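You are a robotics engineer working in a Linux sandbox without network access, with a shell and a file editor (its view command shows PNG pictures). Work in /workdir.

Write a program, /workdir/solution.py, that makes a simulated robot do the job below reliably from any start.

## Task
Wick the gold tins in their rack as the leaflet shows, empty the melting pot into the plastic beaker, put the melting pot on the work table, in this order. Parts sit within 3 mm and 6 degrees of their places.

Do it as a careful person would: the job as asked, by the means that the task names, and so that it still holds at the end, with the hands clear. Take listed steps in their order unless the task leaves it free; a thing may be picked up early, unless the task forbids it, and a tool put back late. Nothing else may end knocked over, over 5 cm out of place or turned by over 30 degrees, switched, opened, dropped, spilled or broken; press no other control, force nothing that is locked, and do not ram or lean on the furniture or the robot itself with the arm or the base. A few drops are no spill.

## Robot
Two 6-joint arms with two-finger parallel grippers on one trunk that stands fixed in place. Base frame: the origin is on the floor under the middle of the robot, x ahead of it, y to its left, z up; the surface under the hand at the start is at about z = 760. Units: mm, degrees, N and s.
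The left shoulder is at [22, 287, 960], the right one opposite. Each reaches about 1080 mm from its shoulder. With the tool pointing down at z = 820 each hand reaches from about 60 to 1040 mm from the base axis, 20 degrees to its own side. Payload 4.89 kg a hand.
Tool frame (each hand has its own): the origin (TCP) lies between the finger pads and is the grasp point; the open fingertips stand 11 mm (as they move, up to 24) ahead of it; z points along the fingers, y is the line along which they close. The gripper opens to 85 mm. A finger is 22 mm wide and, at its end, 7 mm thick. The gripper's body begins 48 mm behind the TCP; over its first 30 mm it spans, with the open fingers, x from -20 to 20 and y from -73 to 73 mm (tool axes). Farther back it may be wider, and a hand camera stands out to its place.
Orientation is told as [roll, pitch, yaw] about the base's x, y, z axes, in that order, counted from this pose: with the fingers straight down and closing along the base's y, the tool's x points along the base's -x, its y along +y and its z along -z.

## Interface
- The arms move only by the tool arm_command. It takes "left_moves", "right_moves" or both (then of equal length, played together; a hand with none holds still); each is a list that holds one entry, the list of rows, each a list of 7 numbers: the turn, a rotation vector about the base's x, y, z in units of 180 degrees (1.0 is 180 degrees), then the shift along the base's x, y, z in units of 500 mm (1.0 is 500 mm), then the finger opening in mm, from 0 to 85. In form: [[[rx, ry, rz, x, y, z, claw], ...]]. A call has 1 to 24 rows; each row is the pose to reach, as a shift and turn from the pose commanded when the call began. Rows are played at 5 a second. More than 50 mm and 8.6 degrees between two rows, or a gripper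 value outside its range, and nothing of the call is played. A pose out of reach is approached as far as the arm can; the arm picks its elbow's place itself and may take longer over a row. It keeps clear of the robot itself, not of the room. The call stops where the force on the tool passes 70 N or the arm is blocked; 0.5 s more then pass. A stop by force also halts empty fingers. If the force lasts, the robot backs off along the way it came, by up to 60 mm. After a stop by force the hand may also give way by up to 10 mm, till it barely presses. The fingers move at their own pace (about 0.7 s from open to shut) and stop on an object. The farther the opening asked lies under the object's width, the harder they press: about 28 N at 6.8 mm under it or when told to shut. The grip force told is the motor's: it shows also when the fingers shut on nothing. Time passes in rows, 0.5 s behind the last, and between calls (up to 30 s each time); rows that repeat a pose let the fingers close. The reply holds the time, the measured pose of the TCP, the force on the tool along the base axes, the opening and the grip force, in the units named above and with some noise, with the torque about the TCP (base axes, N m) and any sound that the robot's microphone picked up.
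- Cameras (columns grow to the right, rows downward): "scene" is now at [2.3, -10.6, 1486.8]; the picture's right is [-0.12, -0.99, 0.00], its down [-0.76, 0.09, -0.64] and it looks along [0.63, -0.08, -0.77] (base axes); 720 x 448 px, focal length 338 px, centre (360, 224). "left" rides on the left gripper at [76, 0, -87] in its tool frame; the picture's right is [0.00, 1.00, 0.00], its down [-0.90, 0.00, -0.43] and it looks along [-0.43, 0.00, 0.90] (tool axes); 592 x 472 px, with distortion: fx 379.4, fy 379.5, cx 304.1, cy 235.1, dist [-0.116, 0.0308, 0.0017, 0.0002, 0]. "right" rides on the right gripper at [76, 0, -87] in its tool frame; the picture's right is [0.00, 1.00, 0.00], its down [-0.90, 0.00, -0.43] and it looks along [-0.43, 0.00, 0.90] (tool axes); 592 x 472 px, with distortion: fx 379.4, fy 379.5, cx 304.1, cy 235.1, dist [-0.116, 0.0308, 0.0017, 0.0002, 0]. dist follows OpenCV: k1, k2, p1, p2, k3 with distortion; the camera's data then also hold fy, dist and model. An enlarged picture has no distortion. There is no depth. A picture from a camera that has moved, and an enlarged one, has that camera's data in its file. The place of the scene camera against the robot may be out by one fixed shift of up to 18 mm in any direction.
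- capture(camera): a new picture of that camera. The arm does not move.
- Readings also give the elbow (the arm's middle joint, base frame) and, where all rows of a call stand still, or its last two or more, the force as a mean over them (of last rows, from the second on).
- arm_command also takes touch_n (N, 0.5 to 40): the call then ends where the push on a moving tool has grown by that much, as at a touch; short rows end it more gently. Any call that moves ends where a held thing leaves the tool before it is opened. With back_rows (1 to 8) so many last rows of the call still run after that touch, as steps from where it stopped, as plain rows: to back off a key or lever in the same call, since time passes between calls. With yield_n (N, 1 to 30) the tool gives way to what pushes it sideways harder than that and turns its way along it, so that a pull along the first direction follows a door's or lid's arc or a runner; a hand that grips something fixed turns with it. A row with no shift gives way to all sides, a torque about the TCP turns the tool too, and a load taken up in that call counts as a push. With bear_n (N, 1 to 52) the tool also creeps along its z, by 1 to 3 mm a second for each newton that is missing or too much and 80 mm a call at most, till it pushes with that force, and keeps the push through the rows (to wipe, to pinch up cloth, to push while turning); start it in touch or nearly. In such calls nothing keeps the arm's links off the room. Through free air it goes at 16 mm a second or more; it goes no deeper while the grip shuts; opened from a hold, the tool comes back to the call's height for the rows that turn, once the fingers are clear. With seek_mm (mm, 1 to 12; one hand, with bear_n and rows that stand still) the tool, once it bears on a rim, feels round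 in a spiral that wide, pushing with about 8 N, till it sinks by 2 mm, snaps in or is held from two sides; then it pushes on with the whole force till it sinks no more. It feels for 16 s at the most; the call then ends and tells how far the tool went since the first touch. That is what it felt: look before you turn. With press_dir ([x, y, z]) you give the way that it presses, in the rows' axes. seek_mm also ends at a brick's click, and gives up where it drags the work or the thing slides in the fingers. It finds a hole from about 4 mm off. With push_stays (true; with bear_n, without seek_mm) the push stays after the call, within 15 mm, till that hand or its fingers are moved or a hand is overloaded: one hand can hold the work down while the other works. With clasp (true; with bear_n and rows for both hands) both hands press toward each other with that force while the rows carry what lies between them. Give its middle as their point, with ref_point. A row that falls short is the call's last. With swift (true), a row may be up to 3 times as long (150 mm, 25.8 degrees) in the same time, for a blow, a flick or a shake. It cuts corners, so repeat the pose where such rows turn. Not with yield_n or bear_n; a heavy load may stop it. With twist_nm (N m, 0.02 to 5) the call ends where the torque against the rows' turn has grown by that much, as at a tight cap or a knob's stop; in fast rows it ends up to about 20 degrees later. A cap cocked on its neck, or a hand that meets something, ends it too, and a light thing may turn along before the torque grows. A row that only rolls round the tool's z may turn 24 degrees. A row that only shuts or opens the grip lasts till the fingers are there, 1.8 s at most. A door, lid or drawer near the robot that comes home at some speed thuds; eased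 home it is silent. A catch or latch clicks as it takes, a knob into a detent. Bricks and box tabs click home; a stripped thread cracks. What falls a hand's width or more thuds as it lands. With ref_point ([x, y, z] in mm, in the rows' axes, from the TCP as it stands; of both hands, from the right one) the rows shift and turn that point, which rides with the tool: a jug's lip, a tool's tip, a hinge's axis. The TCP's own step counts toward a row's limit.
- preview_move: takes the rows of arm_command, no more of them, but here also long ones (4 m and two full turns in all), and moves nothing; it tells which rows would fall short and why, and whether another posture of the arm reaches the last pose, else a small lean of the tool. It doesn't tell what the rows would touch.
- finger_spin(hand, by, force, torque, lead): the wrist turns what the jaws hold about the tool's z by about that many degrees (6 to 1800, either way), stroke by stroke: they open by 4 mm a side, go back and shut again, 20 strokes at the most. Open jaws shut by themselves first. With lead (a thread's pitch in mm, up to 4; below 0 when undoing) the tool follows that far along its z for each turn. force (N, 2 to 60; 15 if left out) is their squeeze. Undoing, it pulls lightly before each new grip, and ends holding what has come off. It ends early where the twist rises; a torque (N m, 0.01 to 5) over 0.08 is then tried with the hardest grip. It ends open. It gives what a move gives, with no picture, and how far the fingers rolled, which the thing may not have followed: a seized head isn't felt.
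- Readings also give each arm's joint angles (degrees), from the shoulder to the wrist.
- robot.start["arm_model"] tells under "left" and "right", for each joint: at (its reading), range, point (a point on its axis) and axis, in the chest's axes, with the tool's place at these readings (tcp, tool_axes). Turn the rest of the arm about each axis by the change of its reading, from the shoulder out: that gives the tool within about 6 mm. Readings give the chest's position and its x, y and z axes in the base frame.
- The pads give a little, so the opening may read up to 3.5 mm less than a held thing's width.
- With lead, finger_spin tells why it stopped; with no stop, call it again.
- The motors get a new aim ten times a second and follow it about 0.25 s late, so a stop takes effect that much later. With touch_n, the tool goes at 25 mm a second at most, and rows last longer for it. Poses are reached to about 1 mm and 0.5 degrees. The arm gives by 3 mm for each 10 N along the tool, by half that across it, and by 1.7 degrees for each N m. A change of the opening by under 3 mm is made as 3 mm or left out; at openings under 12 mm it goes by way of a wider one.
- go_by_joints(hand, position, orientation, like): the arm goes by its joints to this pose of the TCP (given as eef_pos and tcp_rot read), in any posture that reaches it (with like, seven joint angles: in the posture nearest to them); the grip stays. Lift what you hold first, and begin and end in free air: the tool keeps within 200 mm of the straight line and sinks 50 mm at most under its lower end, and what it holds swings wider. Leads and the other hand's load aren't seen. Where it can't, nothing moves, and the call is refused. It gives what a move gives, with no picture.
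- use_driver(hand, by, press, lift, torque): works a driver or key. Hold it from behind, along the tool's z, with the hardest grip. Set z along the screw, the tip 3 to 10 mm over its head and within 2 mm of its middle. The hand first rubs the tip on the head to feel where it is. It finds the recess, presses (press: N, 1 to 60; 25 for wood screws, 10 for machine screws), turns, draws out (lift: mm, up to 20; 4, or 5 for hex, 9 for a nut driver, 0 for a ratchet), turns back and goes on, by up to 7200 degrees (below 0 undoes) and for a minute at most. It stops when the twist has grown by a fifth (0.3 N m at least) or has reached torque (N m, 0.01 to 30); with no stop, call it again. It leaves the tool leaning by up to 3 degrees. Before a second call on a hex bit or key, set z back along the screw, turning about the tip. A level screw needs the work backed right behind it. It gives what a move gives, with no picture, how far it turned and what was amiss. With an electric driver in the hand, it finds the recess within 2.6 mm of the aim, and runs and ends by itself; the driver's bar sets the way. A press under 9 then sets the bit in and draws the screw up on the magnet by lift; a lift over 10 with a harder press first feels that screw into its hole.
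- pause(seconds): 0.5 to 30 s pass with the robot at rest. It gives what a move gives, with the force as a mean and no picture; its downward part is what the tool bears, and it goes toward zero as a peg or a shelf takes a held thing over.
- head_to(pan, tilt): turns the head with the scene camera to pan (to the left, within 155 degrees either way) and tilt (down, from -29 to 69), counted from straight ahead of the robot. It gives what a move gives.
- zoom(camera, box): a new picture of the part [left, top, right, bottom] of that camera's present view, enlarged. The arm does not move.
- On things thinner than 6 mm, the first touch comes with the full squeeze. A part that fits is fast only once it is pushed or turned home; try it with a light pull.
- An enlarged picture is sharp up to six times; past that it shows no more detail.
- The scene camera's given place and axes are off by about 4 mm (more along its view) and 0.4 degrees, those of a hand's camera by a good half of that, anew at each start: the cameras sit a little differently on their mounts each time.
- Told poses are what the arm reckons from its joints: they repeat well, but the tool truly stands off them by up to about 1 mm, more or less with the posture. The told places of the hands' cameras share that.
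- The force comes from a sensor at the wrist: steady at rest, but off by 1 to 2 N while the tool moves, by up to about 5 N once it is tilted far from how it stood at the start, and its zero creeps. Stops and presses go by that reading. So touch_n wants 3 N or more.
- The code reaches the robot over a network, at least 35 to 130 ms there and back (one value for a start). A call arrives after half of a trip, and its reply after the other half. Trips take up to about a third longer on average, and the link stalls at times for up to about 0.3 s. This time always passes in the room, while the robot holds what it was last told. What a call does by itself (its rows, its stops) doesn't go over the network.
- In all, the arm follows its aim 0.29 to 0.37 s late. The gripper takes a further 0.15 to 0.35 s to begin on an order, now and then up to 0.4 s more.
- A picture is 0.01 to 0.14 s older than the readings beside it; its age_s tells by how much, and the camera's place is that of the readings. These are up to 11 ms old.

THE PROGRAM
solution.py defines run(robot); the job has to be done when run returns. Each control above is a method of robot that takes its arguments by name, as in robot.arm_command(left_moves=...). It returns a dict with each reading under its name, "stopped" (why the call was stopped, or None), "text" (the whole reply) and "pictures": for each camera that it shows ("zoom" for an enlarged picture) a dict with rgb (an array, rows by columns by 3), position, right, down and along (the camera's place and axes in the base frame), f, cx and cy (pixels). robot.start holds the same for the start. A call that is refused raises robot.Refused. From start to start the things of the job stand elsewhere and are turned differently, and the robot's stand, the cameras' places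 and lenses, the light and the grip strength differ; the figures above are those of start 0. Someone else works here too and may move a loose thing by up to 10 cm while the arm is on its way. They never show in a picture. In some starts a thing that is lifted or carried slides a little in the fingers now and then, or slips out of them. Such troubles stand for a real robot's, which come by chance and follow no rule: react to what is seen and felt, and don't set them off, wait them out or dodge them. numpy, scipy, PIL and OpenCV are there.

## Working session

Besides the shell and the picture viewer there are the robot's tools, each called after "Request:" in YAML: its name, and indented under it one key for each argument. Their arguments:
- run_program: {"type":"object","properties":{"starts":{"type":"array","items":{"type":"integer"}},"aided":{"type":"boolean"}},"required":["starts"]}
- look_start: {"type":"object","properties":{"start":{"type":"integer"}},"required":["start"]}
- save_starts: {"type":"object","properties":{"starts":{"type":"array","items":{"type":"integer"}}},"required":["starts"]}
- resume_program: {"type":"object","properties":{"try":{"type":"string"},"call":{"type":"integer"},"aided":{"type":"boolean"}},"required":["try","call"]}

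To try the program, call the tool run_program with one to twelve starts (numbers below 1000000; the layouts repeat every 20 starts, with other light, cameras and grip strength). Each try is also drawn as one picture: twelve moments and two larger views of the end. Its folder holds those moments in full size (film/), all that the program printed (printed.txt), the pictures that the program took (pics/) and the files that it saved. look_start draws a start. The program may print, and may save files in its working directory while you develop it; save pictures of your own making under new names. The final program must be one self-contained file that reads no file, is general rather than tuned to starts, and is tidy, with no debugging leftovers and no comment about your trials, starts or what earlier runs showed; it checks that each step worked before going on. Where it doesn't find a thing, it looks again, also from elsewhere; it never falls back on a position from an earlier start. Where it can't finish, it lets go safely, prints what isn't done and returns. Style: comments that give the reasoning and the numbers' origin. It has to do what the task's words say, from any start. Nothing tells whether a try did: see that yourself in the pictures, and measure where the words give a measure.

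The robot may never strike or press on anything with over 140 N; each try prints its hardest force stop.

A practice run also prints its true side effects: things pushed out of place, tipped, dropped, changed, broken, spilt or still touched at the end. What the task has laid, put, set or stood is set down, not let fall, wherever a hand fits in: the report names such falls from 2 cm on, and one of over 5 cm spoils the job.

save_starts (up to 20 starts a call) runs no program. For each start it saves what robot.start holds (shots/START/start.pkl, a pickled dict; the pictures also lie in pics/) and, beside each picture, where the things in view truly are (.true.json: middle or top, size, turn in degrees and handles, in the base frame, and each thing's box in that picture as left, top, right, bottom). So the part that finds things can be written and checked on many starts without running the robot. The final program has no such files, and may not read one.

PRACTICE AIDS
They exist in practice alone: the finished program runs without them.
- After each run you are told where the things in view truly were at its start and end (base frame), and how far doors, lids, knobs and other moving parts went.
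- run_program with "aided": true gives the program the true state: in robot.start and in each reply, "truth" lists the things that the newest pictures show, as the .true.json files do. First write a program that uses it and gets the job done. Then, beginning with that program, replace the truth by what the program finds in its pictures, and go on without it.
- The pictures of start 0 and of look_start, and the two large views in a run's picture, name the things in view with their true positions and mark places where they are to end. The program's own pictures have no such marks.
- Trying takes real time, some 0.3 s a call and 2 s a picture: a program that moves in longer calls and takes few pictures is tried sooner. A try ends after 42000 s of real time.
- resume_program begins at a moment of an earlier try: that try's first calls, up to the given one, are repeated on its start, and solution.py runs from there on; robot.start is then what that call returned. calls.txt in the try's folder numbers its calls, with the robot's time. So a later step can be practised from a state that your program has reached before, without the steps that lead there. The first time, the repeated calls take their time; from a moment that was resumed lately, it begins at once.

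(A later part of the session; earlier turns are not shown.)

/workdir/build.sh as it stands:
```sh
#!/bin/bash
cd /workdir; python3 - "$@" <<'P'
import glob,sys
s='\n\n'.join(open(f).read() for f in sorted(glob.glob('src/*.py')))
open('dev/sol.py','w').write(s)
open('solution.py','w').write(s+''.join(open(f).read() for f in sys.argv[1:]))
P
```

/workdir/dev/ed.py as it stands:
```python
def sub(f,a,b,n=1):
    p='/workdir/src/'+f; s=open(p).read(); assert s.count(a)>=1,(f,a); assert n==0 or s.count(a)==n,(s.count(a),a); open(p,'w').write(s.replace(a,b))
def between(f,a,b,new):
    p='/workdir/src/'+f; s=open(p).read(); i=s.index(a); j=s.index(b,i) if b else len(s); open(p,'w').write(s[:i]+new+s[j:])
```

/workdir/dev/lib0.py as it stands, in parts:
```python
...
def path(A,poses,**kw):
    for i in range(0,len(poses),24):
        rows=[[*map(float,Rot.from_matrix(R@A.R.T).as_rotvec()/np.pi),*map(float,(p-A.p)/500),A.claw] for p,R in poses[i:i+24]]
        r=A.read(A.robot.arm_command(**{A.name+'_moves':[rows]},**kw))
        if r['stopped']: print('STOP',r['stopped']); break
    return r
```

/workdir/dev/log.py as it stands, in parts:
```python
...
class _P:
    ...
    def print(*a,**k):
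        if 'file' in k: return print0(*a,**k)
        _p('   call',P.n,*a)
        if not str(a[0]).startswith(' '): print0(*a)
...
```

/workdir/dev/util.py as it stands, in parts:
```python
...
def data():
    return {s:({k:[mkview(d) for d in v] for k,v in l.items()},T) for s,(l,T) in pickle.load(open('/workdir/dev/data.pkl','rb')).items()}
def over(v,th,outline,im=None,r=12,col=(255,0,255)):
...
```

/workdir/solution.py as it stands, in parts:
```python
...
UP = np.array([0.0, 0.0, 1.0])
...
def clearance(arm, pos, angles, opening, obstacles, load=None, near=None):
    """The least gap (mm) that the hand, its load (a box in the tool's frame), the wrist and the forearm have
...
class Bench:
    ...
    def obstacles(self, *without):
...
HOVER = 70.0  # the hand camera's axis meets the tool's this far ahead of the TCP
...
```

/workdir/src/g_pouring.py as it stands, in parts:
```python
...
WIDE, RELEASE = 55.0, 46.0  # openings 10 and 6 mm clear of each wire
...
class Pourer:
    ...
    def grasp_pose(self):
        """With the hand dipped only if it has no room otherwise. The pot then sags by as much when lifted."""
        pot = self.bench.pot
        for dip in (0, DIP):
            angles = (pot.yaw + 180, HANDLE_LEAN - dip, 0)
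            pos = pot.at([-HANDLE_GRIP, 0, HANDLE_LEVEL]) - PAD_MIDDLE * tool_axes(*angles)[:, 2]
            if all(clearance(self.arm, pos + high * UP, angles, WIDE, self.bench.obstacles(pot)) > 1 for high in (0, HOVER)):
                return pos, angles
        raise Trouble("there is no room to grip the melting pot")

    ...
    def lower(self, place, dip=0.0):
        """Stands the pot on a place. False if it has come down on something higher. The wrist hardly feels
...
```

Request:
run_program:
  starts: [7,14,19]
  aided: true

```text
start 7: the program ran to its end; ended at 304 s after 113 calls; force stops 0; side effects: none; picture: runs/044_start7/film.png
truly, at the start (base frame, mm): wicking rack middle [577.0, 39.0, 790.0], turned -86.0 degrees; gold tealight tin middle [511.0, 260.0, 773.0], turned -90.0 degrees; gold tealight tin middle [511.0, 188.0, 773.0], turned -90.0 degrees; gold tealight tin middle [439.0, 261.0, 773.0], turned -90.0 degrees; gold tealight tin middle [428.0, 202.0, 773.0], turned 88.0 degrees; tabbed wick middle [445.0, -119.0, 784.0], turned -90.0 degrees; tabbed wick middle [588.0, -158.0, 780.0], turned 18.0 degrees; tabbed wick middle [445.0, -207.0, 784.0], turned -90.0 degrees; tabbed wick middle [460.0, -83.0, 780.0], turned 103.0 degrees; wick bar middle [505.0, -185.0, 779.0], turned -90.0 degrees; wick bar middle [555.0, -185.0, 779.0], turned -90.0 degrees; melting pot middle [819.0, 370.0, 864.0], turned -110.0 degrees; plastic beaker middle [742.0, 174.0, 816.0], turned 115.0 degrees; work table top [815.0, -272.0, 760.0], turned -90.0 degrees; tin board middle [475.0, 225.0, 764.0], turned -90.0 degrees; wick board middle [500.0, -185.0, 767.0], turned -90.0 degrees
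truly, at the end (base frame, mm): wicking rack middle [577.0, 39.0, 790.0], turned -86.0 degrees; gold tealight tin middle [511.0, 260.0, 773.0], turned -90.0 degrees; gold tealight tin middle [511.0, 188.0, 773.0], turned -90.0 degrees; gold tealight tin middle [439.0, 261.0, 773.0], turned -90.0 degrees; gold tealight tin middle [428.0, 202.0, 773.0], turned 88.0 degrees; tabbed wick middle [445.0, -119.0, 784.0], turned -90.0 degrees; tabbed wick middle [588.0, -158.0, 780.0], turned 18.0 degrees; tabbed wick middle [445.0, -207.0, 784.0], turned -90.0 degrees; tabbed wick middle [460.0, -83.0, 780.0], turned 103.0 degrees; wick bar middle [505.0, -185.0, 779.0], turned -90.0 degrees; wick bar middle [555.0, -185.0, 779.0], turned -90.0 degrees; melting pot middle [668.0, -96.0, 792.0], turned -60.0 degrees; plastic beaker middle [742.0, 174.0, 816.0], turned 115.0 degrees; work table top [815.0, -272.0, 760.0], turned -90.0 degrees; paper tissue middle [731.0, 37.0, 767.0], its own corners [[735.0, 86.0, 766.0], [731.0, 86.0, 766.0], [731.0, 86.0, 767.0], [735.0, 86.0, 767.0]], 29% lying open; paper tissue middle [724.0, 48.0, 765.0], its own corners [[738.0, 96.0, 762.0], [734.0, 97.0, 762.0], [734.0, 96.0, 763.0], [738.0, 95.0, 764.0]], 28% lying open
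truly, parts that move: power strip switch turns from -12 (shut) to 12 (open) degrees: 12 at the start, 12 to 12 on the way, 12 at the end; heat dial turns from 0 (shut) to 180 (open) degrees: 0 at the start, 0 to 0 on the way, 0 at the end
e is no room to grip the melting pot")
<run_path>.Trouble: there is no room to grip the melting pot

start 14: the program ran to its end; ended at 307 s after 115 calls; force stops 0; side effects: none; picture: runs/044_start14/film.png
truly, at the start (base frame, mm): wicking rack middle [401.0, -23.0, 790.0], turned -86.0 degrees; gold tealight tin middle [435.0, 202.0, 773.0], turned -152.0 degrees; gold tealight tin middle [435.0, 138.0, 773.0], turned -86.0 degrees; gold tealight tin middle [358.0, 205.0, 773.0], turned -86.0 degrees; gold tealight tin middle [355.0, 131.0, 773.0], turned 59.0 degrees; tabbed wick middle [327.0, -335.0, 780.0], turned -46.0 degrees; tabbed wick middle [488.0, -224.0, 780.0], turned -59.0 degrees; tabbed wick middle [345.0, -257.0, 784.0], turned -90.0 degrees; tabbed wick middle [491.0, -291.0, 780.0], turned -30.0 degrees; wick bar middle [405.0, -235.0, 779.0], turned -90.0 degrees; wick bar middle [455.0, -235.0, 779.0], turned -90.0 degrees; melting pot middle [732.0, 324.0, 864.0], turned -109.0 degrees; plastic beaker middle [594.0, 129.0, 805.0], turned 57.0 degrees; work table top [715.0, -323.0, 760.0], turned -90.0 degrees; tin board middle [397.0, 171.0, 764.0], turned -86.0 degrees; wood slice coaster middle [691.0, 152.0, 765.0], turned -49.0 degrees
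truly, at the end (base frame, mm): wicking rack middle [401.0, -23.0, 790.0], turned -86.0 degrees; gold tealight tin middle [435.0, 202.0, 773.0], turned -152.0 degrees; gold tealight tin middle [435.0, 138.0, 773.0], turned -86.0 degrees; gold tealight tin middle [358.0, 205.0, 773.0], turned -86.0 degrees; gold tealight tin middle [355.0, 131.0, 773.0], turned 59.0 degrees; tabbed wick middle [327.0, -335.0, 780.0], turned -46.0 degrees; tabbed wick middle [488.0, -224.0, 780.0], turned -59.0 degrees; tabbed wick middle [345.0, -257.0, 784.0], turned -90.0 degrees; tabbed wick middle [491.0, -291.0, 780.0], turned -30.0 degrees; wick bar middle [405.0, -235.0, 779.0], turned -90.0 degrees; wick bar middle [455.0, -235.0, 779.0], turned -90.0 degrees; melting pot middle [523.0, -154.0, 792.0], turned -69.0 degrees; plastic beaker middle [594.0, 129.0, 805.0], turned 57.0 degrees; work table top [715.0, -323.0, 760.0], turned -90.0 degrees; paper tissue middle [631.0, -14.0, 767.0], its own corners [[635.0, 36.0, 766.0], [631.0, 36.0, 766.0], [631.0, 36.0, 767.0], [635.0, 35.0, 767.0]], 29% lying open; paper tissue middle [624.0, -2.0, 765.0], its own corners [[638.0, 46.0, 762.0], [634.0, 46.0, 762.0], [634.0, 46.0, 763.0], [638.0, 45.0, 764.0]], 28% lying open
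truly, parts that move: power strip switch turns from -12 (shut) to 12 (open) degrees: 12 at the start, 12 to 12 on the way, 12 at the end; heat dial turns from 0 (shut) to 180 (open) degrees: 0 at the start, 0 to 0 on the way, 0 at the end
raise NoWay(f"the {arm.name} arm has no clear way")
<run_path>.NoWay: the left arm has no clear way

start 19: the program ran to its end; ended at 393 s after 134 calls; force stops 0; side effects: none; picture: runs/044_start19/film.png
truly, at the start (base frame, mm): wicking rack middle [466.0, 33.0, 790.0], turned -128.0 degrees; gold tealight tin middle [511.0, 289.0, 773.0], turned 3.0 degrees; gold tealight tin middle [536.0, 182.0, 773.0], turned -13.0 degrees; gold tealight tin middle [457.0, 273.0, 773.0], turned -92.0 degrees; gold tealight tin middle [478.0, 200.0, 773.0], turned -15.0 degrees; tabbed wick middle [542.0, -236.0, 780.0], turned -79.0 degrees; tabbed wick middle [403.0, -168.0, 784.0], turned -94.0 degrees; tabbed wick middle [363.0, -238.0, 780.0], turned -37.0 degrees; tabbed wick middle [363.0, -278.0, 780.0], turned -54.0 degrees; wick bar middle [462.0, -194.0, 779.0], turned -94.0 degrees; wick bar middle [512.0, -197.0, 779.0], turned -94.0 degrees; melting pot middle [781.0, 375.0, 864.0], turned -100.0 degrees; plastic beaker middle [664.0, 215.0, 805.0], turned 97.0 degrees; work table top [765.0, -272.0, 760.0], turned -90.0 degrees; tin board middle [492.0, 236.0, 764.0], turned -92.0 degrees; wick board middle [457.0, -193.0, 767.0], turned -94.0 degrees
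truly, at the end (base frame, mm): wicking rack middle [466.0, 33.0, 790.0], turned -128.0 degrees; gold tealight tin middle [511.0, 289.0, 773.0], turned 3.0 degrees; gold tealight tin middle [536.0, 182.0, 773.0], turned -13.0 degrees; gold tealight tin middle [457.0, 273.0, 773.0], turned -92.0 degrees; gold tealight tin middle [478.0, 200.0, 773.0], turned -15.0 degrees; tabbed wick middle [542.0, -236.0, 780.0], turned -79.0 degrees; tabbed wick middle [403.0, -168.0, 784.0], turned -94.0 degrees; tabbed wick middle [363.0, -238.0, 780.0], turned -37.0 degrees; tabbed wick middle [363.0, -278.0, 780.0], turned -54.0 degrees; wick bar middle [462.0, -194.0, 779.0], turned -94.0 degrees; wick bar middle [512.0, -197.0, 779.0], turned -94.0 degrees; melting pot middle [568.0, -77.0, 792.0], turned -90.0 degrees; plastic beaker middle [664.0, 215.0, 805.0], turned 97.0 degrees; work table top [765.0, -272.0, 760.0], turned -90.0 degrees; wicking leaflet middle [561.0, -520.0, 893.0], turned -91.0 degrees; power strip switch middle [599.0, 487.0, 790.0], turned to 12.0 degrees (shut -12.0, open 12.0)
truly, parts that move: power strip switch turns from -12 (shut) to 12 (open) degrees: 12 at the start, 12 to 12 on the way, 12 at the end; heat dial turns from 0 (shut) to 180 (open) degrees: 0 at the start, 0 to 0 on the way, 0 at the end
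done
```

```bash
cd /workdir; for d in runs/044_*; do echo $d; grep -E "forced|set plan| lower |pot stands|lost|STOP|giving|Error|Trouble|pot grip|find_pot|grip gap" $d/dev.txt | sed 's/array//g' | cut -c1-200; done
```

```text
runs/044_start14
19 t49 find_pot POT_OUTLINE [776.53 308.54 895.27] d [-0.12  0.64  0.  ] rot [0.  0.  0.6] s0.64
   call 55   grip gap 0 100.0
   call 57   grip gap 0 100.0
   call 60   pot grip 33.6 31.2 [ 0.091671    0.46022404 -0.01297512] 0.6723404255319149
   call 61   forced drop in take
   call 64   lost forced
81 t182 find_pot POT_OUTLINE [773.08 310.93 895.27] d [-0.16  0.14  0.  ] rot [0.  0.  0.5] s0.65
   call 69   grip gap 0 100.0
   call 71   grip gap 0 100.0
   call 74   pot grip 33.6 32.1 [-0.12210405  0.66130396  0.48702488] 0.6909871244635193
   call 104   set plan 20.0 [ 571.03606531 -139.35431246  823.27001787] 15.000000000000002 18.0
   call 108   forced drop in lower
   call 111   lost forced
165 t307 find_pot POT_OUTLINE [ 532.64 -131.2   895.27] d [-0.84  0.68  0.  ] rot [ 0.   0.  -0.4] s0.38
166 t307 find_pot POT_OUTLINE [ 713.2  -272.55  895.27] d [-0.28 -0.18  0.  ] rot [ 0.   0.  -0.4] s0.44
167 t307 find_pot POT_OUTLINE [ 569.4  -134.13  823.27] d [0.41 1.75 0.  ] rot [0.  0.  0.3] s0.74
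   call 115   grip gap 0 12.55867389683613
runs/044_start19
13 t49 find_pot POT_OUTLINE [828.58 366.91 894.87] d [0.86 0.56 0.  ] rot [0.  0.  0.1] s0.56
   call 55   grip gap 0 68.44688885430807
   call 57   grip gap 0 68.08722783505189
   call 60   pot grip 33.6 37.7 [0.2292512  0.16222484 0.38206746] 0.6567796610169492
   call 61   forced drop in take
   call 64   lost forced
61 t181 find_pot POT_OUTLINE [823.8  366.86 894.87] d [-0.85  0.83  0.  ] rot [0.  0.  0.1] s0.51
   call 69   grip gap 0 72.56617407958578
   call 71   grip gap 0 71.94380499324747
   call 74   pot grip 33.6 37.8 [0.06036049 0.35998164 0.38206746] 0.6952789699570815
   call 102   set plan 20.0 [651.15779671 -75.73592645 822.87497529] 19.999999999999996 0
   call 106   forced drop in lower
   call 109   lost forced
145 t308 find_pot POT_OUTLINE [618.21 -53.52 894.87] d [-0.09 -0.76  0.  ] rot [0.  0.  0.7] s0.29
146 t308 find_pot POT_OUTLINE [ 769.04 -223.27  894.87] d [0.24 0.49 0.  ] rot [ 0.  0. -1.] s0.37
147 t308 find_pot POT_OUTLINE [650.7  -74.61 822.87] d [-0.11  1.15  0.  ] rot [0.  0.  0.4] s0.66
   call 112   grip gap 0 28.27973752961309
   call 114   grip gap 0 28.277150813931478
   call 117   pot grip 33.6 37.6 [-0.21325624 -0.13529401  0.08206746] 0.6855895196506551
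   call 123   set plan 20.0 [615.15779671 -78.73592645 822.87497529] 0.0 18.0
   call 129   lower 18.0 0.7897196261682243 [0.62964286 0.10263332 0.45792109] [-5.8 -0.3 57. ] [1.9 1.8 2.1]
   call 133   pot stands 0.9015748031496063 0.2069963886993365 [0.86819928 1.25487992 2.03722739]
runs/044_start7
24 t50 find_pot POT_OUTLINE [864.77 353.41 895.25] d [0.58 0.22 0.  ] rot [ 0.   0.  -0.2] s0.64
   call 55   grip gap 0 100.0
   call 57   grip gap 0 100.0
   call 60   pot grip 33.6 26.7 [0.77213795 0.50749159 0.61102792] 0.6666666666666666
   call 61   forced drop in take
   call 64   lost forced
66 t182 find_pot POT_OUTLINE [860.24 355.81 895.25] d [-0.07  0.44  0.  ] rot [0.  0.  0.6] s0.58
   call 69   grip gap 0 100.0
   call 71   grip gap 0 100.0
   call 74   pot grip 33.6 26.5 [0.52151784 0.27666211 0.31102792] 0.6784140969162996
   call 102   set plan 20.0 [711.94473744 -74.21579831 823.24601484] 19.999999999999996 18.0
   call 106   forced drop in lower
   call 109   lost forced
150 t304 find_pot POT_OUTLINE [1087.75  -76.11  895.25] d [-0.09  1.28  0.  ] rot [ 0.   0.  -0.2] s0.44
151 t304 find_pot POT_OUTLINE [697.52 -37.61 895.25] d [0.68 0.78 0.  ] rot [0.  0.  0.8] s0.37
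152 t304 find_pot POT_OUTLINE [711.79 -69.71 823.25] d [0.45 2.18 0.  ] rot [ 0.   0.  -0.1] s0.64
   call 113   grip gap 0 -inf
   call 113   grip gap 18.0 -inf
    raise Trouble("there is no room to grip the melting pot")
<run_path>.Trouble: there is no room to grip the melting pot
```

```bash
cd /workdir; python3 - <<'E'
import sys; sys.path.insert(0,'/workdir/dev')
from ed import *
f='g_pouring.py'
sub(f,'''            print("  grip gap", dip, clearance(self.arm, pos, angles, WIDE, self.bench.obstacles(pot)))
            if clearance(self.arm, pos, angles, WIDE, self.bench.obstacles(pot)) > 1:
''','''            if all(clearance(self.arm, pos + high * UP, angles, WIDE, self.bench.obstacles(pot)) > 1 for high in (0, HOVER)):
''')
E
./build.sh dev/log.py; python3 -m py_compile solution.py
```

```text
(no output)
```

Request:
run_program:
  starts: [310,311,312,313,314,315,316,317,318,319]

```text
start 310: the program ran to its end; ended at 672 s after 366 calls; force stops 0; side effects: none; picture: runs/045_start310/film.png
truly, at the start (base frame, mm): wicking rack middle [541.0, 11.0, 790.0], turned -6.0 degrees; gold tealight tin middle [557.0, 264.0, 773.0], turned -91.0 degrees; gold tealight tin middle [556.0, 192.0, 773.0], turned -91.0 degrees; gold tealight tin middle [486.0, 265.0, 773.0], turned -91.0 degrees; gold tealight tin middle [502.0, 177.0, 773.0], turned -177.0 degrees; tabbed wick middle [408.0, -113.0, 780.0], turned -42.0 degrees; tabbed wick middle [419.0, -232.0, 780.0], turned -135.0 degrees; tabbed wick middle [476.0, -200.0, 784.0], turned -87.0 degrees; tabbed wick middle [407.0, -288.0, 780.0], turned -35.0 degrees; wick bar middle [535.0, -175.0, 779.0], turned -87.0 degrees; wick bar middle [585.0, -172.0, 779.0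], turned -87.0 degrees; melting pot middle [820.0, 378.0, 864.0], turned -107.0 degrees; plastic beaker middle [673.0, 162.0, 816.0], turned 164.0 degrees; work table top [815.0, -272.0, 760.0], turned -90.0 degrees; tin board middle [521.0, 229.0, 764.0], turned -91.0 degrees; wood slice coaster middle [697.0, 188.0, 765.0], turned -65.0 degrees
truly, at the end (base frame, mm): wicking rack middle [542.0, 11.0, 790.0], turned -6.0 degrees; gold tealight tin middle [576.0, 38.0, 781.0], turned -151.0 degrees; gold tealight tin middle [508.0, -17.0, 781.0], turned -90.0 degrees; gold tealight tin middle [515.0, 45.0, 781.0], turned -91.0 degrees; gold tealight tin middle [569.0, -23.0, 781.0], turned -178.0 degrees; tabbed wick middle [576.0, 38.0, 793.0], turned -43.0 degrees; tabbed wick middle [569.0, -23.0, 793.0], turned -135.0 degrees; tabbed wick middle [507.0, -17.0, 793.0], turned -36.0 degrees; wick bar middle [546.0, 42.0, 800.0], turned -6.0 degrees; wick bar middle [539.0, -19.0, 800.0], turned -6.0 degrees; melting pot middle [657.0, -88.0, 792.0], turned -75.0 degrees; plastic beaker middle [673.0, 162.0, 816.0], turned 164.0 degrees; work table top [815.0, -272.0, 760.0], turned -90.0 degrees; wicking leaflet middle [599.0, -523.0, 893.0], turned -92.0 degrees; power strip switch middle [652.0, 510.0, 790.0], turned to 12.0 degrees (shut -12.0, open 12.0)
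truly, parts that move: power strip switch turns from -12 (shut) to 12 (open) degrees: 12 at the start, 12 to 12 on the way, 12 at the end
The tins are wicked, the wax is in the beaker and the melting pot stands on the table.

start 311: the program ran to its end; ended at 669 s after 344 calls; force stops 0; side effects: none; picture: runs/045_start311/film.png
truly, at the start (base frame, mm): wicking rack middle [535.0, -16.0, 790.0], turned 165.0 degrees; gold tealight tin middle [534.0, 240.0, 773.0], turned -180.0 degrees; gold tealight tin middle [537.0, 162.0, 773.0], turned -123.0 degrees; gold tealight tin middle [427.0, 213.0, 773.0], turned 131.0 degrees; gold tealight tin middle [453.0, 132.0, 773.0], turned 7.0 degrees; tabbed wick middle [460.0, -160.0, 784.0], turned -84.0 degrees; tabbed wick middle [465.0, -204.0, 784.0], turned -84.0 degrees; tabbed wick middle [469.0, -248.0, 784.0], turned -84.0 degrees; tabbed wick middle [411.0, -258.0, 780.0], turned -14.0 degrees; wick bar middle [527.0, -219.0, 779.0], turned -84.0 degrees; wick bar middle [576.0, -214.0, 779.0], turned -84.0 degrees; melting pot middle [832.0, 324.0, 864.0], turned -109.0 degrees; plastic beaker middle [698.0, 150.0, 805.0], turned -37.0 degrees; work table top [815.0, -322.0, 760.0], turned -90.0 degrees; tin board middle [484.0, 183.0, 764.0], turned -89.0 degrees
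truly, at the end (base frame, mm): wicking rack middle [535.0, -16.0, 790.0], turned 165.0 degrees; gold tealight tin middle [514.0, 22.0, 781.0], turned -180.0 degrees; gold tealight tin middle [498.0, -38.0, 781.0], turned -123.0 degrees; gold tealight tin middle [573.0, 6.0, 781.0], turned 146.0 degrees; gold tealight tin middle [557.0, -53.0, 781.0], turned 6.0 degrees; tabbed wick middle [573.0, 6.0, 793.0], turned -84.0 degrees; tabbed wick middle [557.0, -54.0, 793.0], turned -84.0 degrees; tabbed wick middle [497.0, -38.0, 793.0], turned -14.0 degrees; wick bar middle [526.0, -46.0, 800.0], turned -15.0 degrees; wick bar middle [543.0, 14.0, 800.0], turned -15.0 degrees; melting pot middle [627.0, -139.0, 792.0], turned -85.0 degrees; plastic beaker middle [698.0, 150.0, 805.0], turned -37.0 degrees; work table top [815.0, -322.0, 760.0], turned -90.0 degrees; wicking leaflet middle [609.0, -559.0, 893.0], turned -87.0 degrees; power strip switch middle [669.0, 463.0, 790.0], turned to 12.0 degrees (shut -12.0, open 12.0)
truly, parts that move: power strip switch turns from -12 (shut) to 12 (open) degrees: 12 at the start, 12 to 12 on the way, 12 at the end; heat dial turns from 0 (shut) to 180 (open) degrees: 0 at the start, 0 to 0 on the way, 0 at the end
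The tins are wicked, the wax is in the beaker and the melting pot stands on the table.

start 312: the program ran to its end; ended at 248 s after 128 calls; force stops 0; side effects: none; picture: runs/045_start312/film.png
truly, at the start (base frame, mm): wicking rack middle [421.0, -15.0, 790.0], turned -171.0 degrees; gold tealight tin middle [424.0, 224.0, 773.0], turned -78.0 degrees; gold tealight tin middle [440.0, 154.0, 773.0], turned -78.0 degrees; gold tealight tin middle [354.0, 208.0, 773.0], turned -78.0 degrees; gold tealight tin middle [369.0, 138.0, 773.0], turned -78.0 degrees; tabbed wick middle [262.0, -193.0, 780.0], turned 148.0 degrees; tabbed wick middle [295.0, -213.0, 784.0], turned -90.0 degrees; tabbed wick middle [258.0, -295.0, 780.0], turned 92.0 degrees; tabbed wick middle [438.0, -172.0, 780.0], turned -8.0 degrees; wick bar middle [355.0, -235.0, 779.0], turned -90.0 degrees; wick bar middle [405.0, -235.0, 779.0], turned -90.0 degrees; melting pot middle [684.0, 320.0, 864.0], turned -105.0 degrees; plastic beaker middle [585.0, 121.0, 810.0], turned 88.0 degrees; work table top [665.0, -323.0, 760.0], turned -90.0 degrees; fringed coaster middle [618.0, -234.0, 762.0], turned -90.0 degrees; wick board middle [350.0, -235.0, 767.0], turned -90.0 degrees
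truly, at the end (base frame, mm): wicking rack middle [421.0, -15.0, 790.0], turned -171.0 degrees; gold tealight tin middle [385.0, 10.0, 781.0], turned -77.0 degrees; gold tealight tin middle [395.0, -51.0, 781.0], turned -77.0 degrees; gold tealight tin middle [446.0, 21.0, 781.0], turned -107.0 degrees; gold tealight tin middle [456.0, -40.0, 781.0], turned -76.0 degrees; tabbed wick middle [262.0, -193.0, 780.0], turned 148.0 degrees; tabbed wick middle [295.0, -213.0, 784.0], turned -90.0 degrees; tabbed wick middle [258.0, -295.0, 780.0], turned 92.0 degrees; tabbed wick middle [438.0, -172.0, 780.0], turned -8.0 degrees; wick bar middle [355.0, -235.0, 779.0], turned -90.0 degrees; wick bar middle [405.0, -235.0, 779.0], turned -90.0 degrees; melting pot middle [684.0, 320.0, 864.0], turned -105.0 degrees; plastic beaker middle [585.0, 121.0, 810.0], turned 88.0 degrees; work table top [665.0, -323.0, 760.0], turned -90.0 degrees; wicking leaflet middle [416.0, -556.0, 893.0], turned -88.0 degrees; empty tealight tin middle [675.0, 506.0, 868.0], turned -93.0 degrees
truly, parts that move: power strip switch turns from -12 (shut) to 12 (open) degrees: 12 at the start, 12 to 12 on the way, 12 at the end; heat dial turns from 0 (shut) to 180 (open) degrees: 0 at the start, 0 to 0 on the way, 0 at the end
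Stopped, as the rack can't be made out. Not done: standing the wicks and laying the bars, emptying the melting pot, putting the melting pot on the table.

start 313: the program ran to its end; ended at 626 s after 341 calls; force stops 0; side effects: none; picture: runs/045_start313/film.png
truly, at the start (base frame, mm): wicking rack middle [530.0, -109.0, 790.0], turned -101.0 degrees; gold tealight tin middle [512.0, 129.0, 773.0], turned -88.0 degrees; gold tealight tin middle [514.0, 57.0, 773.0], turned -88.0 degrees; gold tealight tin middle [440.0, 127.0, 773.0], turned -88.0 degrees; gold tealight tin middle [448.0, 36.0, 773.0], turned 90.0 degrees; tabbed wick middle [432.0, -248.0, 784.0], turned -89.0 degrees; tabbed wick middle [592.0, -250.0, 780.0], turned -139.0 degrees; tabbed wick middle [432.0, -336.0, 784.0], turned -89.0 degrees; tabbed wick middle [594.0, -396.0, 780.0], turned 102.0 degrees; wick bar middle [492.0, -314.0, 779.0], turned -89.0 degrees; wick bar middle [542.0, -313.0, 779.0], turned -89.0 degrees; melting pot middle [824.0, 224.0, 864.0], turned -108.0 degrees; plastic beaker middle [691.0, 26.0, 805.0], turned 139.0 degrees; work table top [815.0, -423.0, 760.0], turned -90.0 degrees; wick board middle [487.0, -314.0, 767.0], turned -89.0 degrees; tin board middle [477.0, 92.0, 764.0], turned -88.0 degrees
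truly, at the end (base frame, mm): wicking rack middle [530.0, -109.0, 790.0], turned -101.0 degrees; gold tealight tin middle [566.0, -85.0, 781.0], turned -88.0 degrees; gold tealight tin middle [494.0, -134.0, 781.0], turned -28.0 degrees; gold tealight tin middle [506.0, -73.0, 781.0], turned -88.0 degrees; gold tealight tin middle [555.0, -145.0, 781.0], turned 85.0 degrees; tabbed wick middle [567.0, -85.0, 793.0], turned -90.0 degrees; tabbed wick middle [554.0, -145.0, 793.0], turned -89.0 degrees; wick bar middle [561.0, -115.0, 800.0], turned -101.0 degrees; wick bar middle [500.0, -103.0, 800.0], turned -101.0 degrees; melting pot middle [669.0, -189.0, 792.0], turned -145.0 degrees; plastic beaker middle [691.0, 26.0, 805.0], turned 139.0 degrees; work table top [815.0, -423.0, 760.0], turned -90.0 degrees; wicking leaflet middle [615.0, -664.0, 893.0], turned -88.0 degrees; wick board middle [487.0, -314.0, 767.0], turned -89.0 degrees; power strip switch middle [660.0, 361.0, 790.0], turned to 12.0 degrees (shut -12.0, open 12.0); empty tealight tin middle [799.0, 478.0, 870.0], turned -107.0 degrees
truly, parts that move: power strip switch turns from -12 (shut) to 12 (open) degrees: 12 at the start, 12 to 12 on the way, 12 at the end; heat dial turns from 0 (shut) to 180 (open) degrees: 0 at the start, 0 to 0 on the way, 0 at the end
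The tins are wicked, the wax is in the beaker and the melting pot stands on the table.

start 314: the program ran to its end; ended at 668 s after 367 calls; force stops 0; side effects: none; picture: runs/045_start314/film.png
truly, at the start (base frame, mm): wicking rack middle [401.0, -22.0, 790.0], turned -86.0 degrees; gold tealight tin middle [435.0, 202.0, 773.0], turned -152.0 degrees; gold tealight tin middle [435.0, 138.0, 773.0], turned -86.0 degrees; gold tealight tin middle [358.0, 205.0, 773.0], turned -86.0 degrees; gold tealight tin middle [354.0, 131.0, 773.0], turned 59.0 degrees; tabbed wick middle [327.0, -335.0, 780.0], turned -46.0 degrees; tabbed wick middle [488.0, -224.0, 780.0], turned -59.0 degrees; tabbed wick middle [345.0, -257.0, 784.0], turned -90.0 degrees; tabbed wick middle [491.0, -291.0, 780.0], turned -30.0 degrees; wick bar middle [405.0, -235.0, 779.0], turned -90.0 degrees; wick bar middle [455.0, -235.0, 779.0], turned -90.0 degrees; melting pot middle [732.0, 324.0, 864.0], turned -109.0 degrees; plastic beaker middle [594.0, 129.0, 805.0], turned 57.0 degrees; work table top [715.0, -322.0, 760.0], turned -90.0 degrees; tin board middle [397.0, 171.0, 764.0], turned -86.0 degrees; wood slice coaster middle [691.0, 153.0, 765.0], turned -49.0 degrees
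truly, at the end (base frame, mm): wicking rack middle [401.0, -22.0, 790.0], turned -86.0 degrees; gold tealight tin middle [368.0, 6.0, 781.0], turned -151.0 degrees; gold tealight tin middle [372.0, -55.0, 781.0], turned -87.0 degrees; gold tealight tin middle [431.0, 11.0, 781.0], turned -88.0 degrees; gold tealight tin middle [434.0, -51.0, 781.0], turned 14.0 degrees; wick bar middle [432.0, -21.0, 800.0], turned -86.0 degrees; wick bar middle [370.0, -25.0, 800.0], turned -87.0 degrees; melting pot middle [563.0, -126.0, 792.0], turned -90.0 degrees; plastic beaker middle [594.0, 129.0, 805.0], turned 57.0 degrees; work table top [715.0, -322.0, 760.0], turned -90.0 degrees; wicking leaflet middle [507.0, -570.0, 893.0], turned -98.0 degrees; power strip switch middle [569.0, 463.0, 790.0], turned to 12.0 degrees (shut -12.0, open 12.0); empty tealight tin middle [699.0, 578.0, 870.0], turned -107.0 degrees; empty tealight tin middle [725.0, 506.0, 868.0], turned -93.0 degrees; empty tealight tin middle [700.0, 546.0, 855.0], turned -90.0 degrees; empty tealight tin middle [751.0, 495.0, 872.0], turned -80.0 degrees
truly, parts that move: power strip switch turns from -12 (shut) to 12 (open) degrees: 12 at the start, 12 to 12 on the way, 12 at the end; heat dial turns from 0 (shut) to 180 (open) degrees: 0 at the start, 0 to 0 on the way, 0 at the end
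The tins are wicked, the wax is in the beaker and the melting pot stands on the table.

start 315: the program ran to its end; ended at 671 s after 364 calls; force stops 0; side effects: none; picture: runs/045_start315/film.png
truly, at the start (base frame, mm): wicking rack middle [440.0, -12.0, 790.0], turned -81.0 degrees; gold tealight tin middle [465.0, 218.0, 773.0], turned -95.0 degrees; gold tealight tin middle [459.0, 146.0, 773.0], turned -95.0 degrees; gold tealight tin middle [393.0, 224.0, 773.0], turned -95.0 degrees; gold tealight tin middle [371.0, 141.0, 773.0], turned 98.0 degrees; tabbed wick middle [337.0, -135.0, 780.0], turned 12.0 degrees; tabbed wick middle [307.0, -235.0, 780.0], turned 164.0 degrees; tabbed wick middle [375.0, -135.0, 780.0], turned 15.0 degrees; tabbed wick middle [319.0, -334.0, 780.0], turned 13.0 degrees; wick bar middle [405.0, -235.0, 779.0], turned -90.0 degrees; wick bar middle [455.0, -235.0, 779.0], turned -90.0 degrees; melting pot middle [721.0, 322.0, 864.0], turned -110.0 degrees; plastic beaker middle [635.0, 116.0, 816.0], turned 5.0 degrees; work table top [715.0, -323.0, 760.0], turned -90.0 degrees; tin board middle [426.0, 185.0, 764.0], turned -95.0 degrees; wood slice coaster middle [658.0, 152.0, 765.0], turned -26.0 degrees
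truly, at the end (base frame, mm): wicking rack middle [439.0, -13.0, 790.0], turned -81.0 degrees; gold tealight tin middle [475.0, -39.0, 781.0], turned -167.0 degrees; gold tealight tin middle [414.0, -48.0, 781.0], turned -140.0 degrees; gold tealight tin middle [465.0, 23.0, 781.0], turned -95.0 degrees; gold tealight tin middle [404.0, 13.0, 781.0], turned 99.0 degrees; tabbed wick middle [475.0, -39.0, 793.0], turned 12.0 degrees; wick bar middle [409.0, -18.0, 800.0], turned -81.0 degrees; wick bar middle [470.0, -8.0, 800.0], turned -81.0 degrees; melting pot middle [565.0, -141.0, 792.0], turned -70.0 degrees; plastic beaker middle [635.0, 116.0, 816.0], turned 5.0 degrees; work table top [715.0, -323.0, 760.0], turned -90.0 degrees; wicking leaflet middle [514.0, -573.0, 893.0], turned -86.0 degrees; power strip switch middle [561.0, 463.0, 790.0], turned to 12.0 degrees (shut -12.0, open 12.0); empty tealight tin middle [699.0, 578.0, 870.0], turned -107.0 degrees; empty tealight tin middle [725.0, 506.0, 868.0], turned -93.0 degrees; empty tealight tin middle [700.0, 546.0, 855.0], turned -90.0 degrees
truly, parts that move: power strip switch turns from -12 (shut) to 12 (open) degrees: 12 at the start, 12 to 12 on the way, 12 at the end; heat dial turns from 0 (shut) to 180 (open) degrees: 0 at the start, 0 to 0 on the way, 0 at the end
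The tins are wicked, the wax is in the beaker and the melting pot stands on the table.

start 316: the program ran to its end; ended at 650 s after 345 calls; force stops 0; side effects: none; picture: runs/045_start316/film.png
truly, at the start (base frame, mm): wicking rack middle [471.0, 80.0, 790.0], turned 141.0 degrees; gold tealight tin middle [475.0, 322.0, 773.0], turned -85.0 degrees; gold tealight tin middle [482.0, 250.0, 773.0], turned -85.0 degrees; gold tealight tin middle [381.0, 331.0, 773.0], turned 68.0 degrees; gold tealight tin middle [410.0, 243.0, 773.0], turned -85.0 degrees; tabbed wick middle [357.0, -116.0, 780.0], turned 160.0 degrees; tabbed wick middle [395.0, -113.0, 784.0], turned -90.0 degrees; tabbed wick middle [389.0, -238.0, 780.0], turned -83.0 degrees; tabbed wick middle [395.0, -201.0, 784.0], turned -90.0 degrees; wick bar middle [455.0, -135.0, 779.0], turned -90.0 degrees; wick bar middle [505.0, -135.0, 779.0], turned -90.0 degrees; melting pot middle [787.0, 423.0, 864.0], turned -101.0 degrees; plastic beaker middle [602.0, 244.0, 805.0], turned 145.0 degrees; work table top [765.0, -223.0, 760.0], turned -90.0 degrees; wick board middle [450.0, -135.0, 767.0], turned -90.0 degrees; wicking leaflet middle [560.0, -458.0, 893.0], turned -87.0 degrees
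truly, at the end (base frame, mm): wicking rack middle [471.0, 80.0, 790.0], turned 141.0 degrees; gold tealight tin middle [428.0, 75.0, 781.0], turned -84.0 degrees; gold tealight tin middle [476.0, 36.0, 781.0], turned -101.0 degrees; gold tealight tin middle [466.0, 124.0, 781.0], turned 69.0 degrees; gold tealight tin middle [514.0, 85.0, 781.0], turned -84.0 degrees; tabbed wick middle [514.0, 85.0, 793.0], turned 161.0 degrees; tabbed wick middle [466.0, 123.0, 793.0], turned -90.0 degrees; tabbed wick middle [428.0, 75.0, 793.0], turned -90.0 degrees; wick bar middle [491.0, 104.0, 800.0], turned -39.0 degrees; wick bar middle [452.0, 56.0, 800.0], turned -39.0 degrees; melting pot middle [563.0, -58.0, 792.0], turned -85.0 degrees; plastic beaker middle [602.0, 244.0, 805.0], turned 145.0 degrees; work table top [765.0, -223.0, 760.0], turned -90.0 degrees; wicking leaflet middle [560.0, -458.0, 893.0], turned -87.0 degrees; power strip switch middle [606.0, 536.0, 790.0], turned to 12.0 degrees (shut -12.0, open 12.0); hot plate plug middle [686.0, 548.0, 790.0], turned -82.0 degrees
truly, parts that move: power strip switch turns from -12 (shut) to 12 (open) degrees: 12 at the start, 12 to 12 on the way, 12 at the end
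The tins are wicked, the wax is in the beaker and the melting pot stands on the table.

start 317: the program ran to its end; ended at 692 s after 379 calls; force stops 0; side effects: none; picture: runs/045_start317/film.png
truly, at the start (base frame, mm): wicking rack middle [571.0, 81.0, 790.0], turned 170.0 degrees; gold tealight tin middle [527.0, 292.0, 773.0], turned -97.0 degrees; gold tealight tin middle [518.0, 221.0, 773.0], turned -97.0 degrees; gold tealight tin middle [456.0, 301.0, 773.0], turned -97.0 degrees; gold tealight tin middle [446.0, 230.0, 773.0], turned -97.0 degrees; tabbed wick middle [412.0, -113.0, 780.0], turned -21.0 degrees; tabbed wick middle [436.0, -33.0, 780.0], turned 42.0 degrees; tabbed wick middle [412.0, -163.0, 780.0], turned 83.0 degrees; tabbed wick middle [590.0, -198.0, 780.0], turned -142.0 degrees; wick bar middle [505.0, -135.0, 779.0], turned -90.0 degrees; wick bar middle [555.0, -135.0, 779.0], turned -90.0 degrees; melting pot middle [850.0, 426.0, 864.0], turned -101.0 degrees; plastic beaker middle [620.0, 337.0, 805.0], turned -177.0 degrees; work table top [815.0, -223.0, 760.0], turned -90.0 degrees; tin board middle [487.0, 261.0, 764.0], turned -97.0 degrees; wick board middle [500.0, -135.0, 767.0], turned -90.0 degrees
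truly, at the end (base frame, mm): wicking rack middle [571.0, 81.0, 790.0], turned 170.0 degrees; gold tealight tin middle [536.0, 57.0, 781.0], turned -98.0 degrees; gold tealight tin middle [596.0, 45.0, 781.0], turned -98.0 degrees; gold tealight tin middle [546.0, 117.0, 781.0], turned -67.0 degrees; gold tealight tin middle [607.0, 106.0, 781.0], turned 180.0 degrees; tabbed wick middle [607.0, 105.0, 793.0], turned 42.0 degrees; tabbed wick middle [596.0, 46.0, 793.0], turned 83.0 degrees; tabbed wick middle [535.0, 57.0, 793.0], turned -142.0 degrees; wick bar middle [566.0, 50.0, 800.0], turned -10.0 degrees; wick bar middle [577.0, 112.0, 800.0], turned -10.0 degrees; melting pot middle [609.0, -63.0, 792.0], turned -90.0 degrees; plastic beaker middle [620.0, 337.0, 805.0], turned -177.0 degrees; work table top [815.0, -223.0, 760.0], turned -90.0 degrees; wicking leaflet middle [620.0, -462.0, 893.0], turned -90.0 degrees; power strip switch middle [670.0, 541.0, 790.0], turned to 12.0 degrees (shut -12.0, open 12.0)
truly, parts that move: power strip switch turns from -12 (shut) to 12 (open) degrees: 12 at the start, 12 to 12 on the way, 12 at the end
The tins are wicked, the wax is in the beaker and the melting pot stands on the table.

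start 318: the program ran to its end; ended at 632 s after 344 calls; force stops 0; side effects: none; picture: runs/045_start318/film.png
truly, at the start (base frame, mm): wicking rack middle [509.0, 33.0, 790.0], turned -91.0 degrees; gold tealight tin middle [540.0, 260.0, 773.0], turned -88.0 degrees; gold tealight tin middle [543.0, 188.0, 773.0], turned -88.0 degrees; gold tealight tin middle [482.0, 274.0, 773.0], turned 3.0 degrees; gold tealight tin middle [471.0, 185.0, 773.0], turned -88.0 degrees; tabbed wick middle [409.0, -205.0, 780.0], turned -153.0 degrees; tabbed wick middle [475.0, -82.0, 780.0], turned -86.0 degrees; tabbed wick middle [594.0, -129.0, 780.0], turned -135.0 degrees; tabbed wick middle [445.0, -251.0, 784.0], turned -90.0 degrees; wick bar middle [505.0, -185.0, 779.0], turned -90.0 degrees; wick bar middle [555.0, -185.0, 779.0], turned -90.0 degrees; melting pot middle [813.0, 381.0, 864.0], turned -105.0 degrees; plastic beaker middle [678.0, 151.0, 805.0], turned -115.0 degrees; work table top [815.0, -273.0, 760.0], turned -90.0 degrees; tin board middle [505.0, 222.0, 764.0], turned -88.0 degrees; power strip switch middle [642.0, 507.0, 790.0], turned to 12.0 degrees (shut -12.0, open 12.0)
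truly, at the end (base frame, mm): wicking rack middle [509.0, 33.0, 790.0], turned -91.0 degrees; gold tealight tin middle [478.0, 64.0, 781.0], turned -58.0 degrees; gold tealight tin middle [477.0, 2.0, 781.0], turned -88.0 degrees; gold tealight tin middle [539.0, 63.0, 781.0], turned -12.0 degrees; gold tealight tin middle [539.0, 1.0, 781.0], turned -58.0 degrees; tabbed wick middle [539.0, 1.0, 793.0], turned -153.0 degrees; wick bar middle [539.0, 32.0, 800.0], turned -90.0 degrees; wick bar middle [478.0, 32.0, 800.0], turned -91.0 degrees; melting pot middle [614.0, -118.0, 792.0], turned -75.0 degrees; plastic beaker middle [678.0, 151.0, 805.0], turned -115.0 degrees; work table top [815.0, -273.0, 760.0], turned -90.0 degrees; wicking leaflet middle [605.0, -530.0, 893.0], turned -87.0 degrees; power strip switch middle [642.0, 507.0, 790.0], turned to 12.0 degrees (shut -12.0, open 12.0)
truly, parts that move: power strip switch turns from -12 (shut) to 12 (open) degrees: 12 at the start, 12 to 12 on the way, 12 at the end
The tins are wicked, the wax is in the beaker and the melting pot stands on the table.

start 319: the program ran to its end; ended at 689 s after 361 calls; force stops 0; side effects: none; picture: runs/045_start319/film.png
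truly, at the start (base frame, mm): wicking rack middle [466.0, 33.0, 790.0], turned -128.0 degrees; gold tealight tin middle [511.0, 289.0, 773.0], turned 3.0 degrees; gold tealight tin middle [536.0, 182.0, 773.0], turned -13.0 degrees; gold tealight tin middle [457.0, 273.0, 773.0], turned -92.0 degrees; gold tealight tin middle [478.0, 200.0, 773.0], turned -15.0 degrees; tabbed wick middle [542.0, -236.0, 780.0], turned -79.0 degrees; tabbed wick middle [403.0, -168.0, 784.0], turned -94.0 degrees; tabbed wick middle [363.0, -238.0, 780.0], turned -37.0 degrees; tabbed wick middle [363.0, -278.0, 780.0], turned -54.0 degrees; wick bar middle [462.0, -194.0, 779.0], turned -94.0 degrees; wick bar middle [512.0, -197.0, 779.0], turned -94.0 degrees; melting pot middle [781.0, 375.0, 864.0], turned -100.0 degrees; plastic beaker middle [664.0, 215.0, 805.0], turned 97.0 degrees; work table top [765.0, -272.0, 760.0], turned -90.0 degrees
truly, at the end (base frame, mm): wicking rack middle [466.0, 33.0, 790.0], turned -128.0 degrees; gold tealight tin middle [460.0, 76.0, 781.0], turned 33.0 degrees; gold tealight tin middle [471.0, -10.0, 781.0], turned -13.0 degrees; gold tealight tin middle [509.0, 38.0, 781.0], turned -92.0 degrees; gold tealight tin middle [423.0, 27.0, 781.0], turned -15.0 degrees; tabbed wick middle [510.0, 38.0, 793.0], turned -37.0 degrees; tabbed wick middle [472.0, -11.0, 794.0], turned -54.0 degrees; wick bar middle [442.0, 52.0, 800.0], turned -128.0 degrees; wick bar middle [491.0, 14.0, 800.0], turned -128.0 degrees; melting pot middle [570.0, -108.0, 792.0], turned -70.0 degrees; plastic beaker middle [664.0, 215.0, 805.0], turned 97.0 degrees; work table top [765.0, -272.0, 760.0], turned -90.0 degrees; wicking leaflet middle [561.0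, -520.0, 893.0], turned -91.0 degrees; power strip switch middle [599.0, 487.0, 790.0], turned to 12.0 degrees (shut -12.0, open 12.0); hot plate plug middle [679.0, 500.0, 790.0], turned -81.0 degrees; power strip middle [643.0, 494.0, 774.0], turned -81.0 degrees
truly, parts that move: power strip switch turns from -12 (shut) to 12 (open) degrees: 12 at the start, 12 to 12 on the way, 12 at the end; heat dial turns from 0 (shut) to 180 (open) degrees: 0 at the start, 0 to 0 on the way, 0 at the end
The tins are wicked, the wax is in the beaker and the melting pot stands on the table.
```

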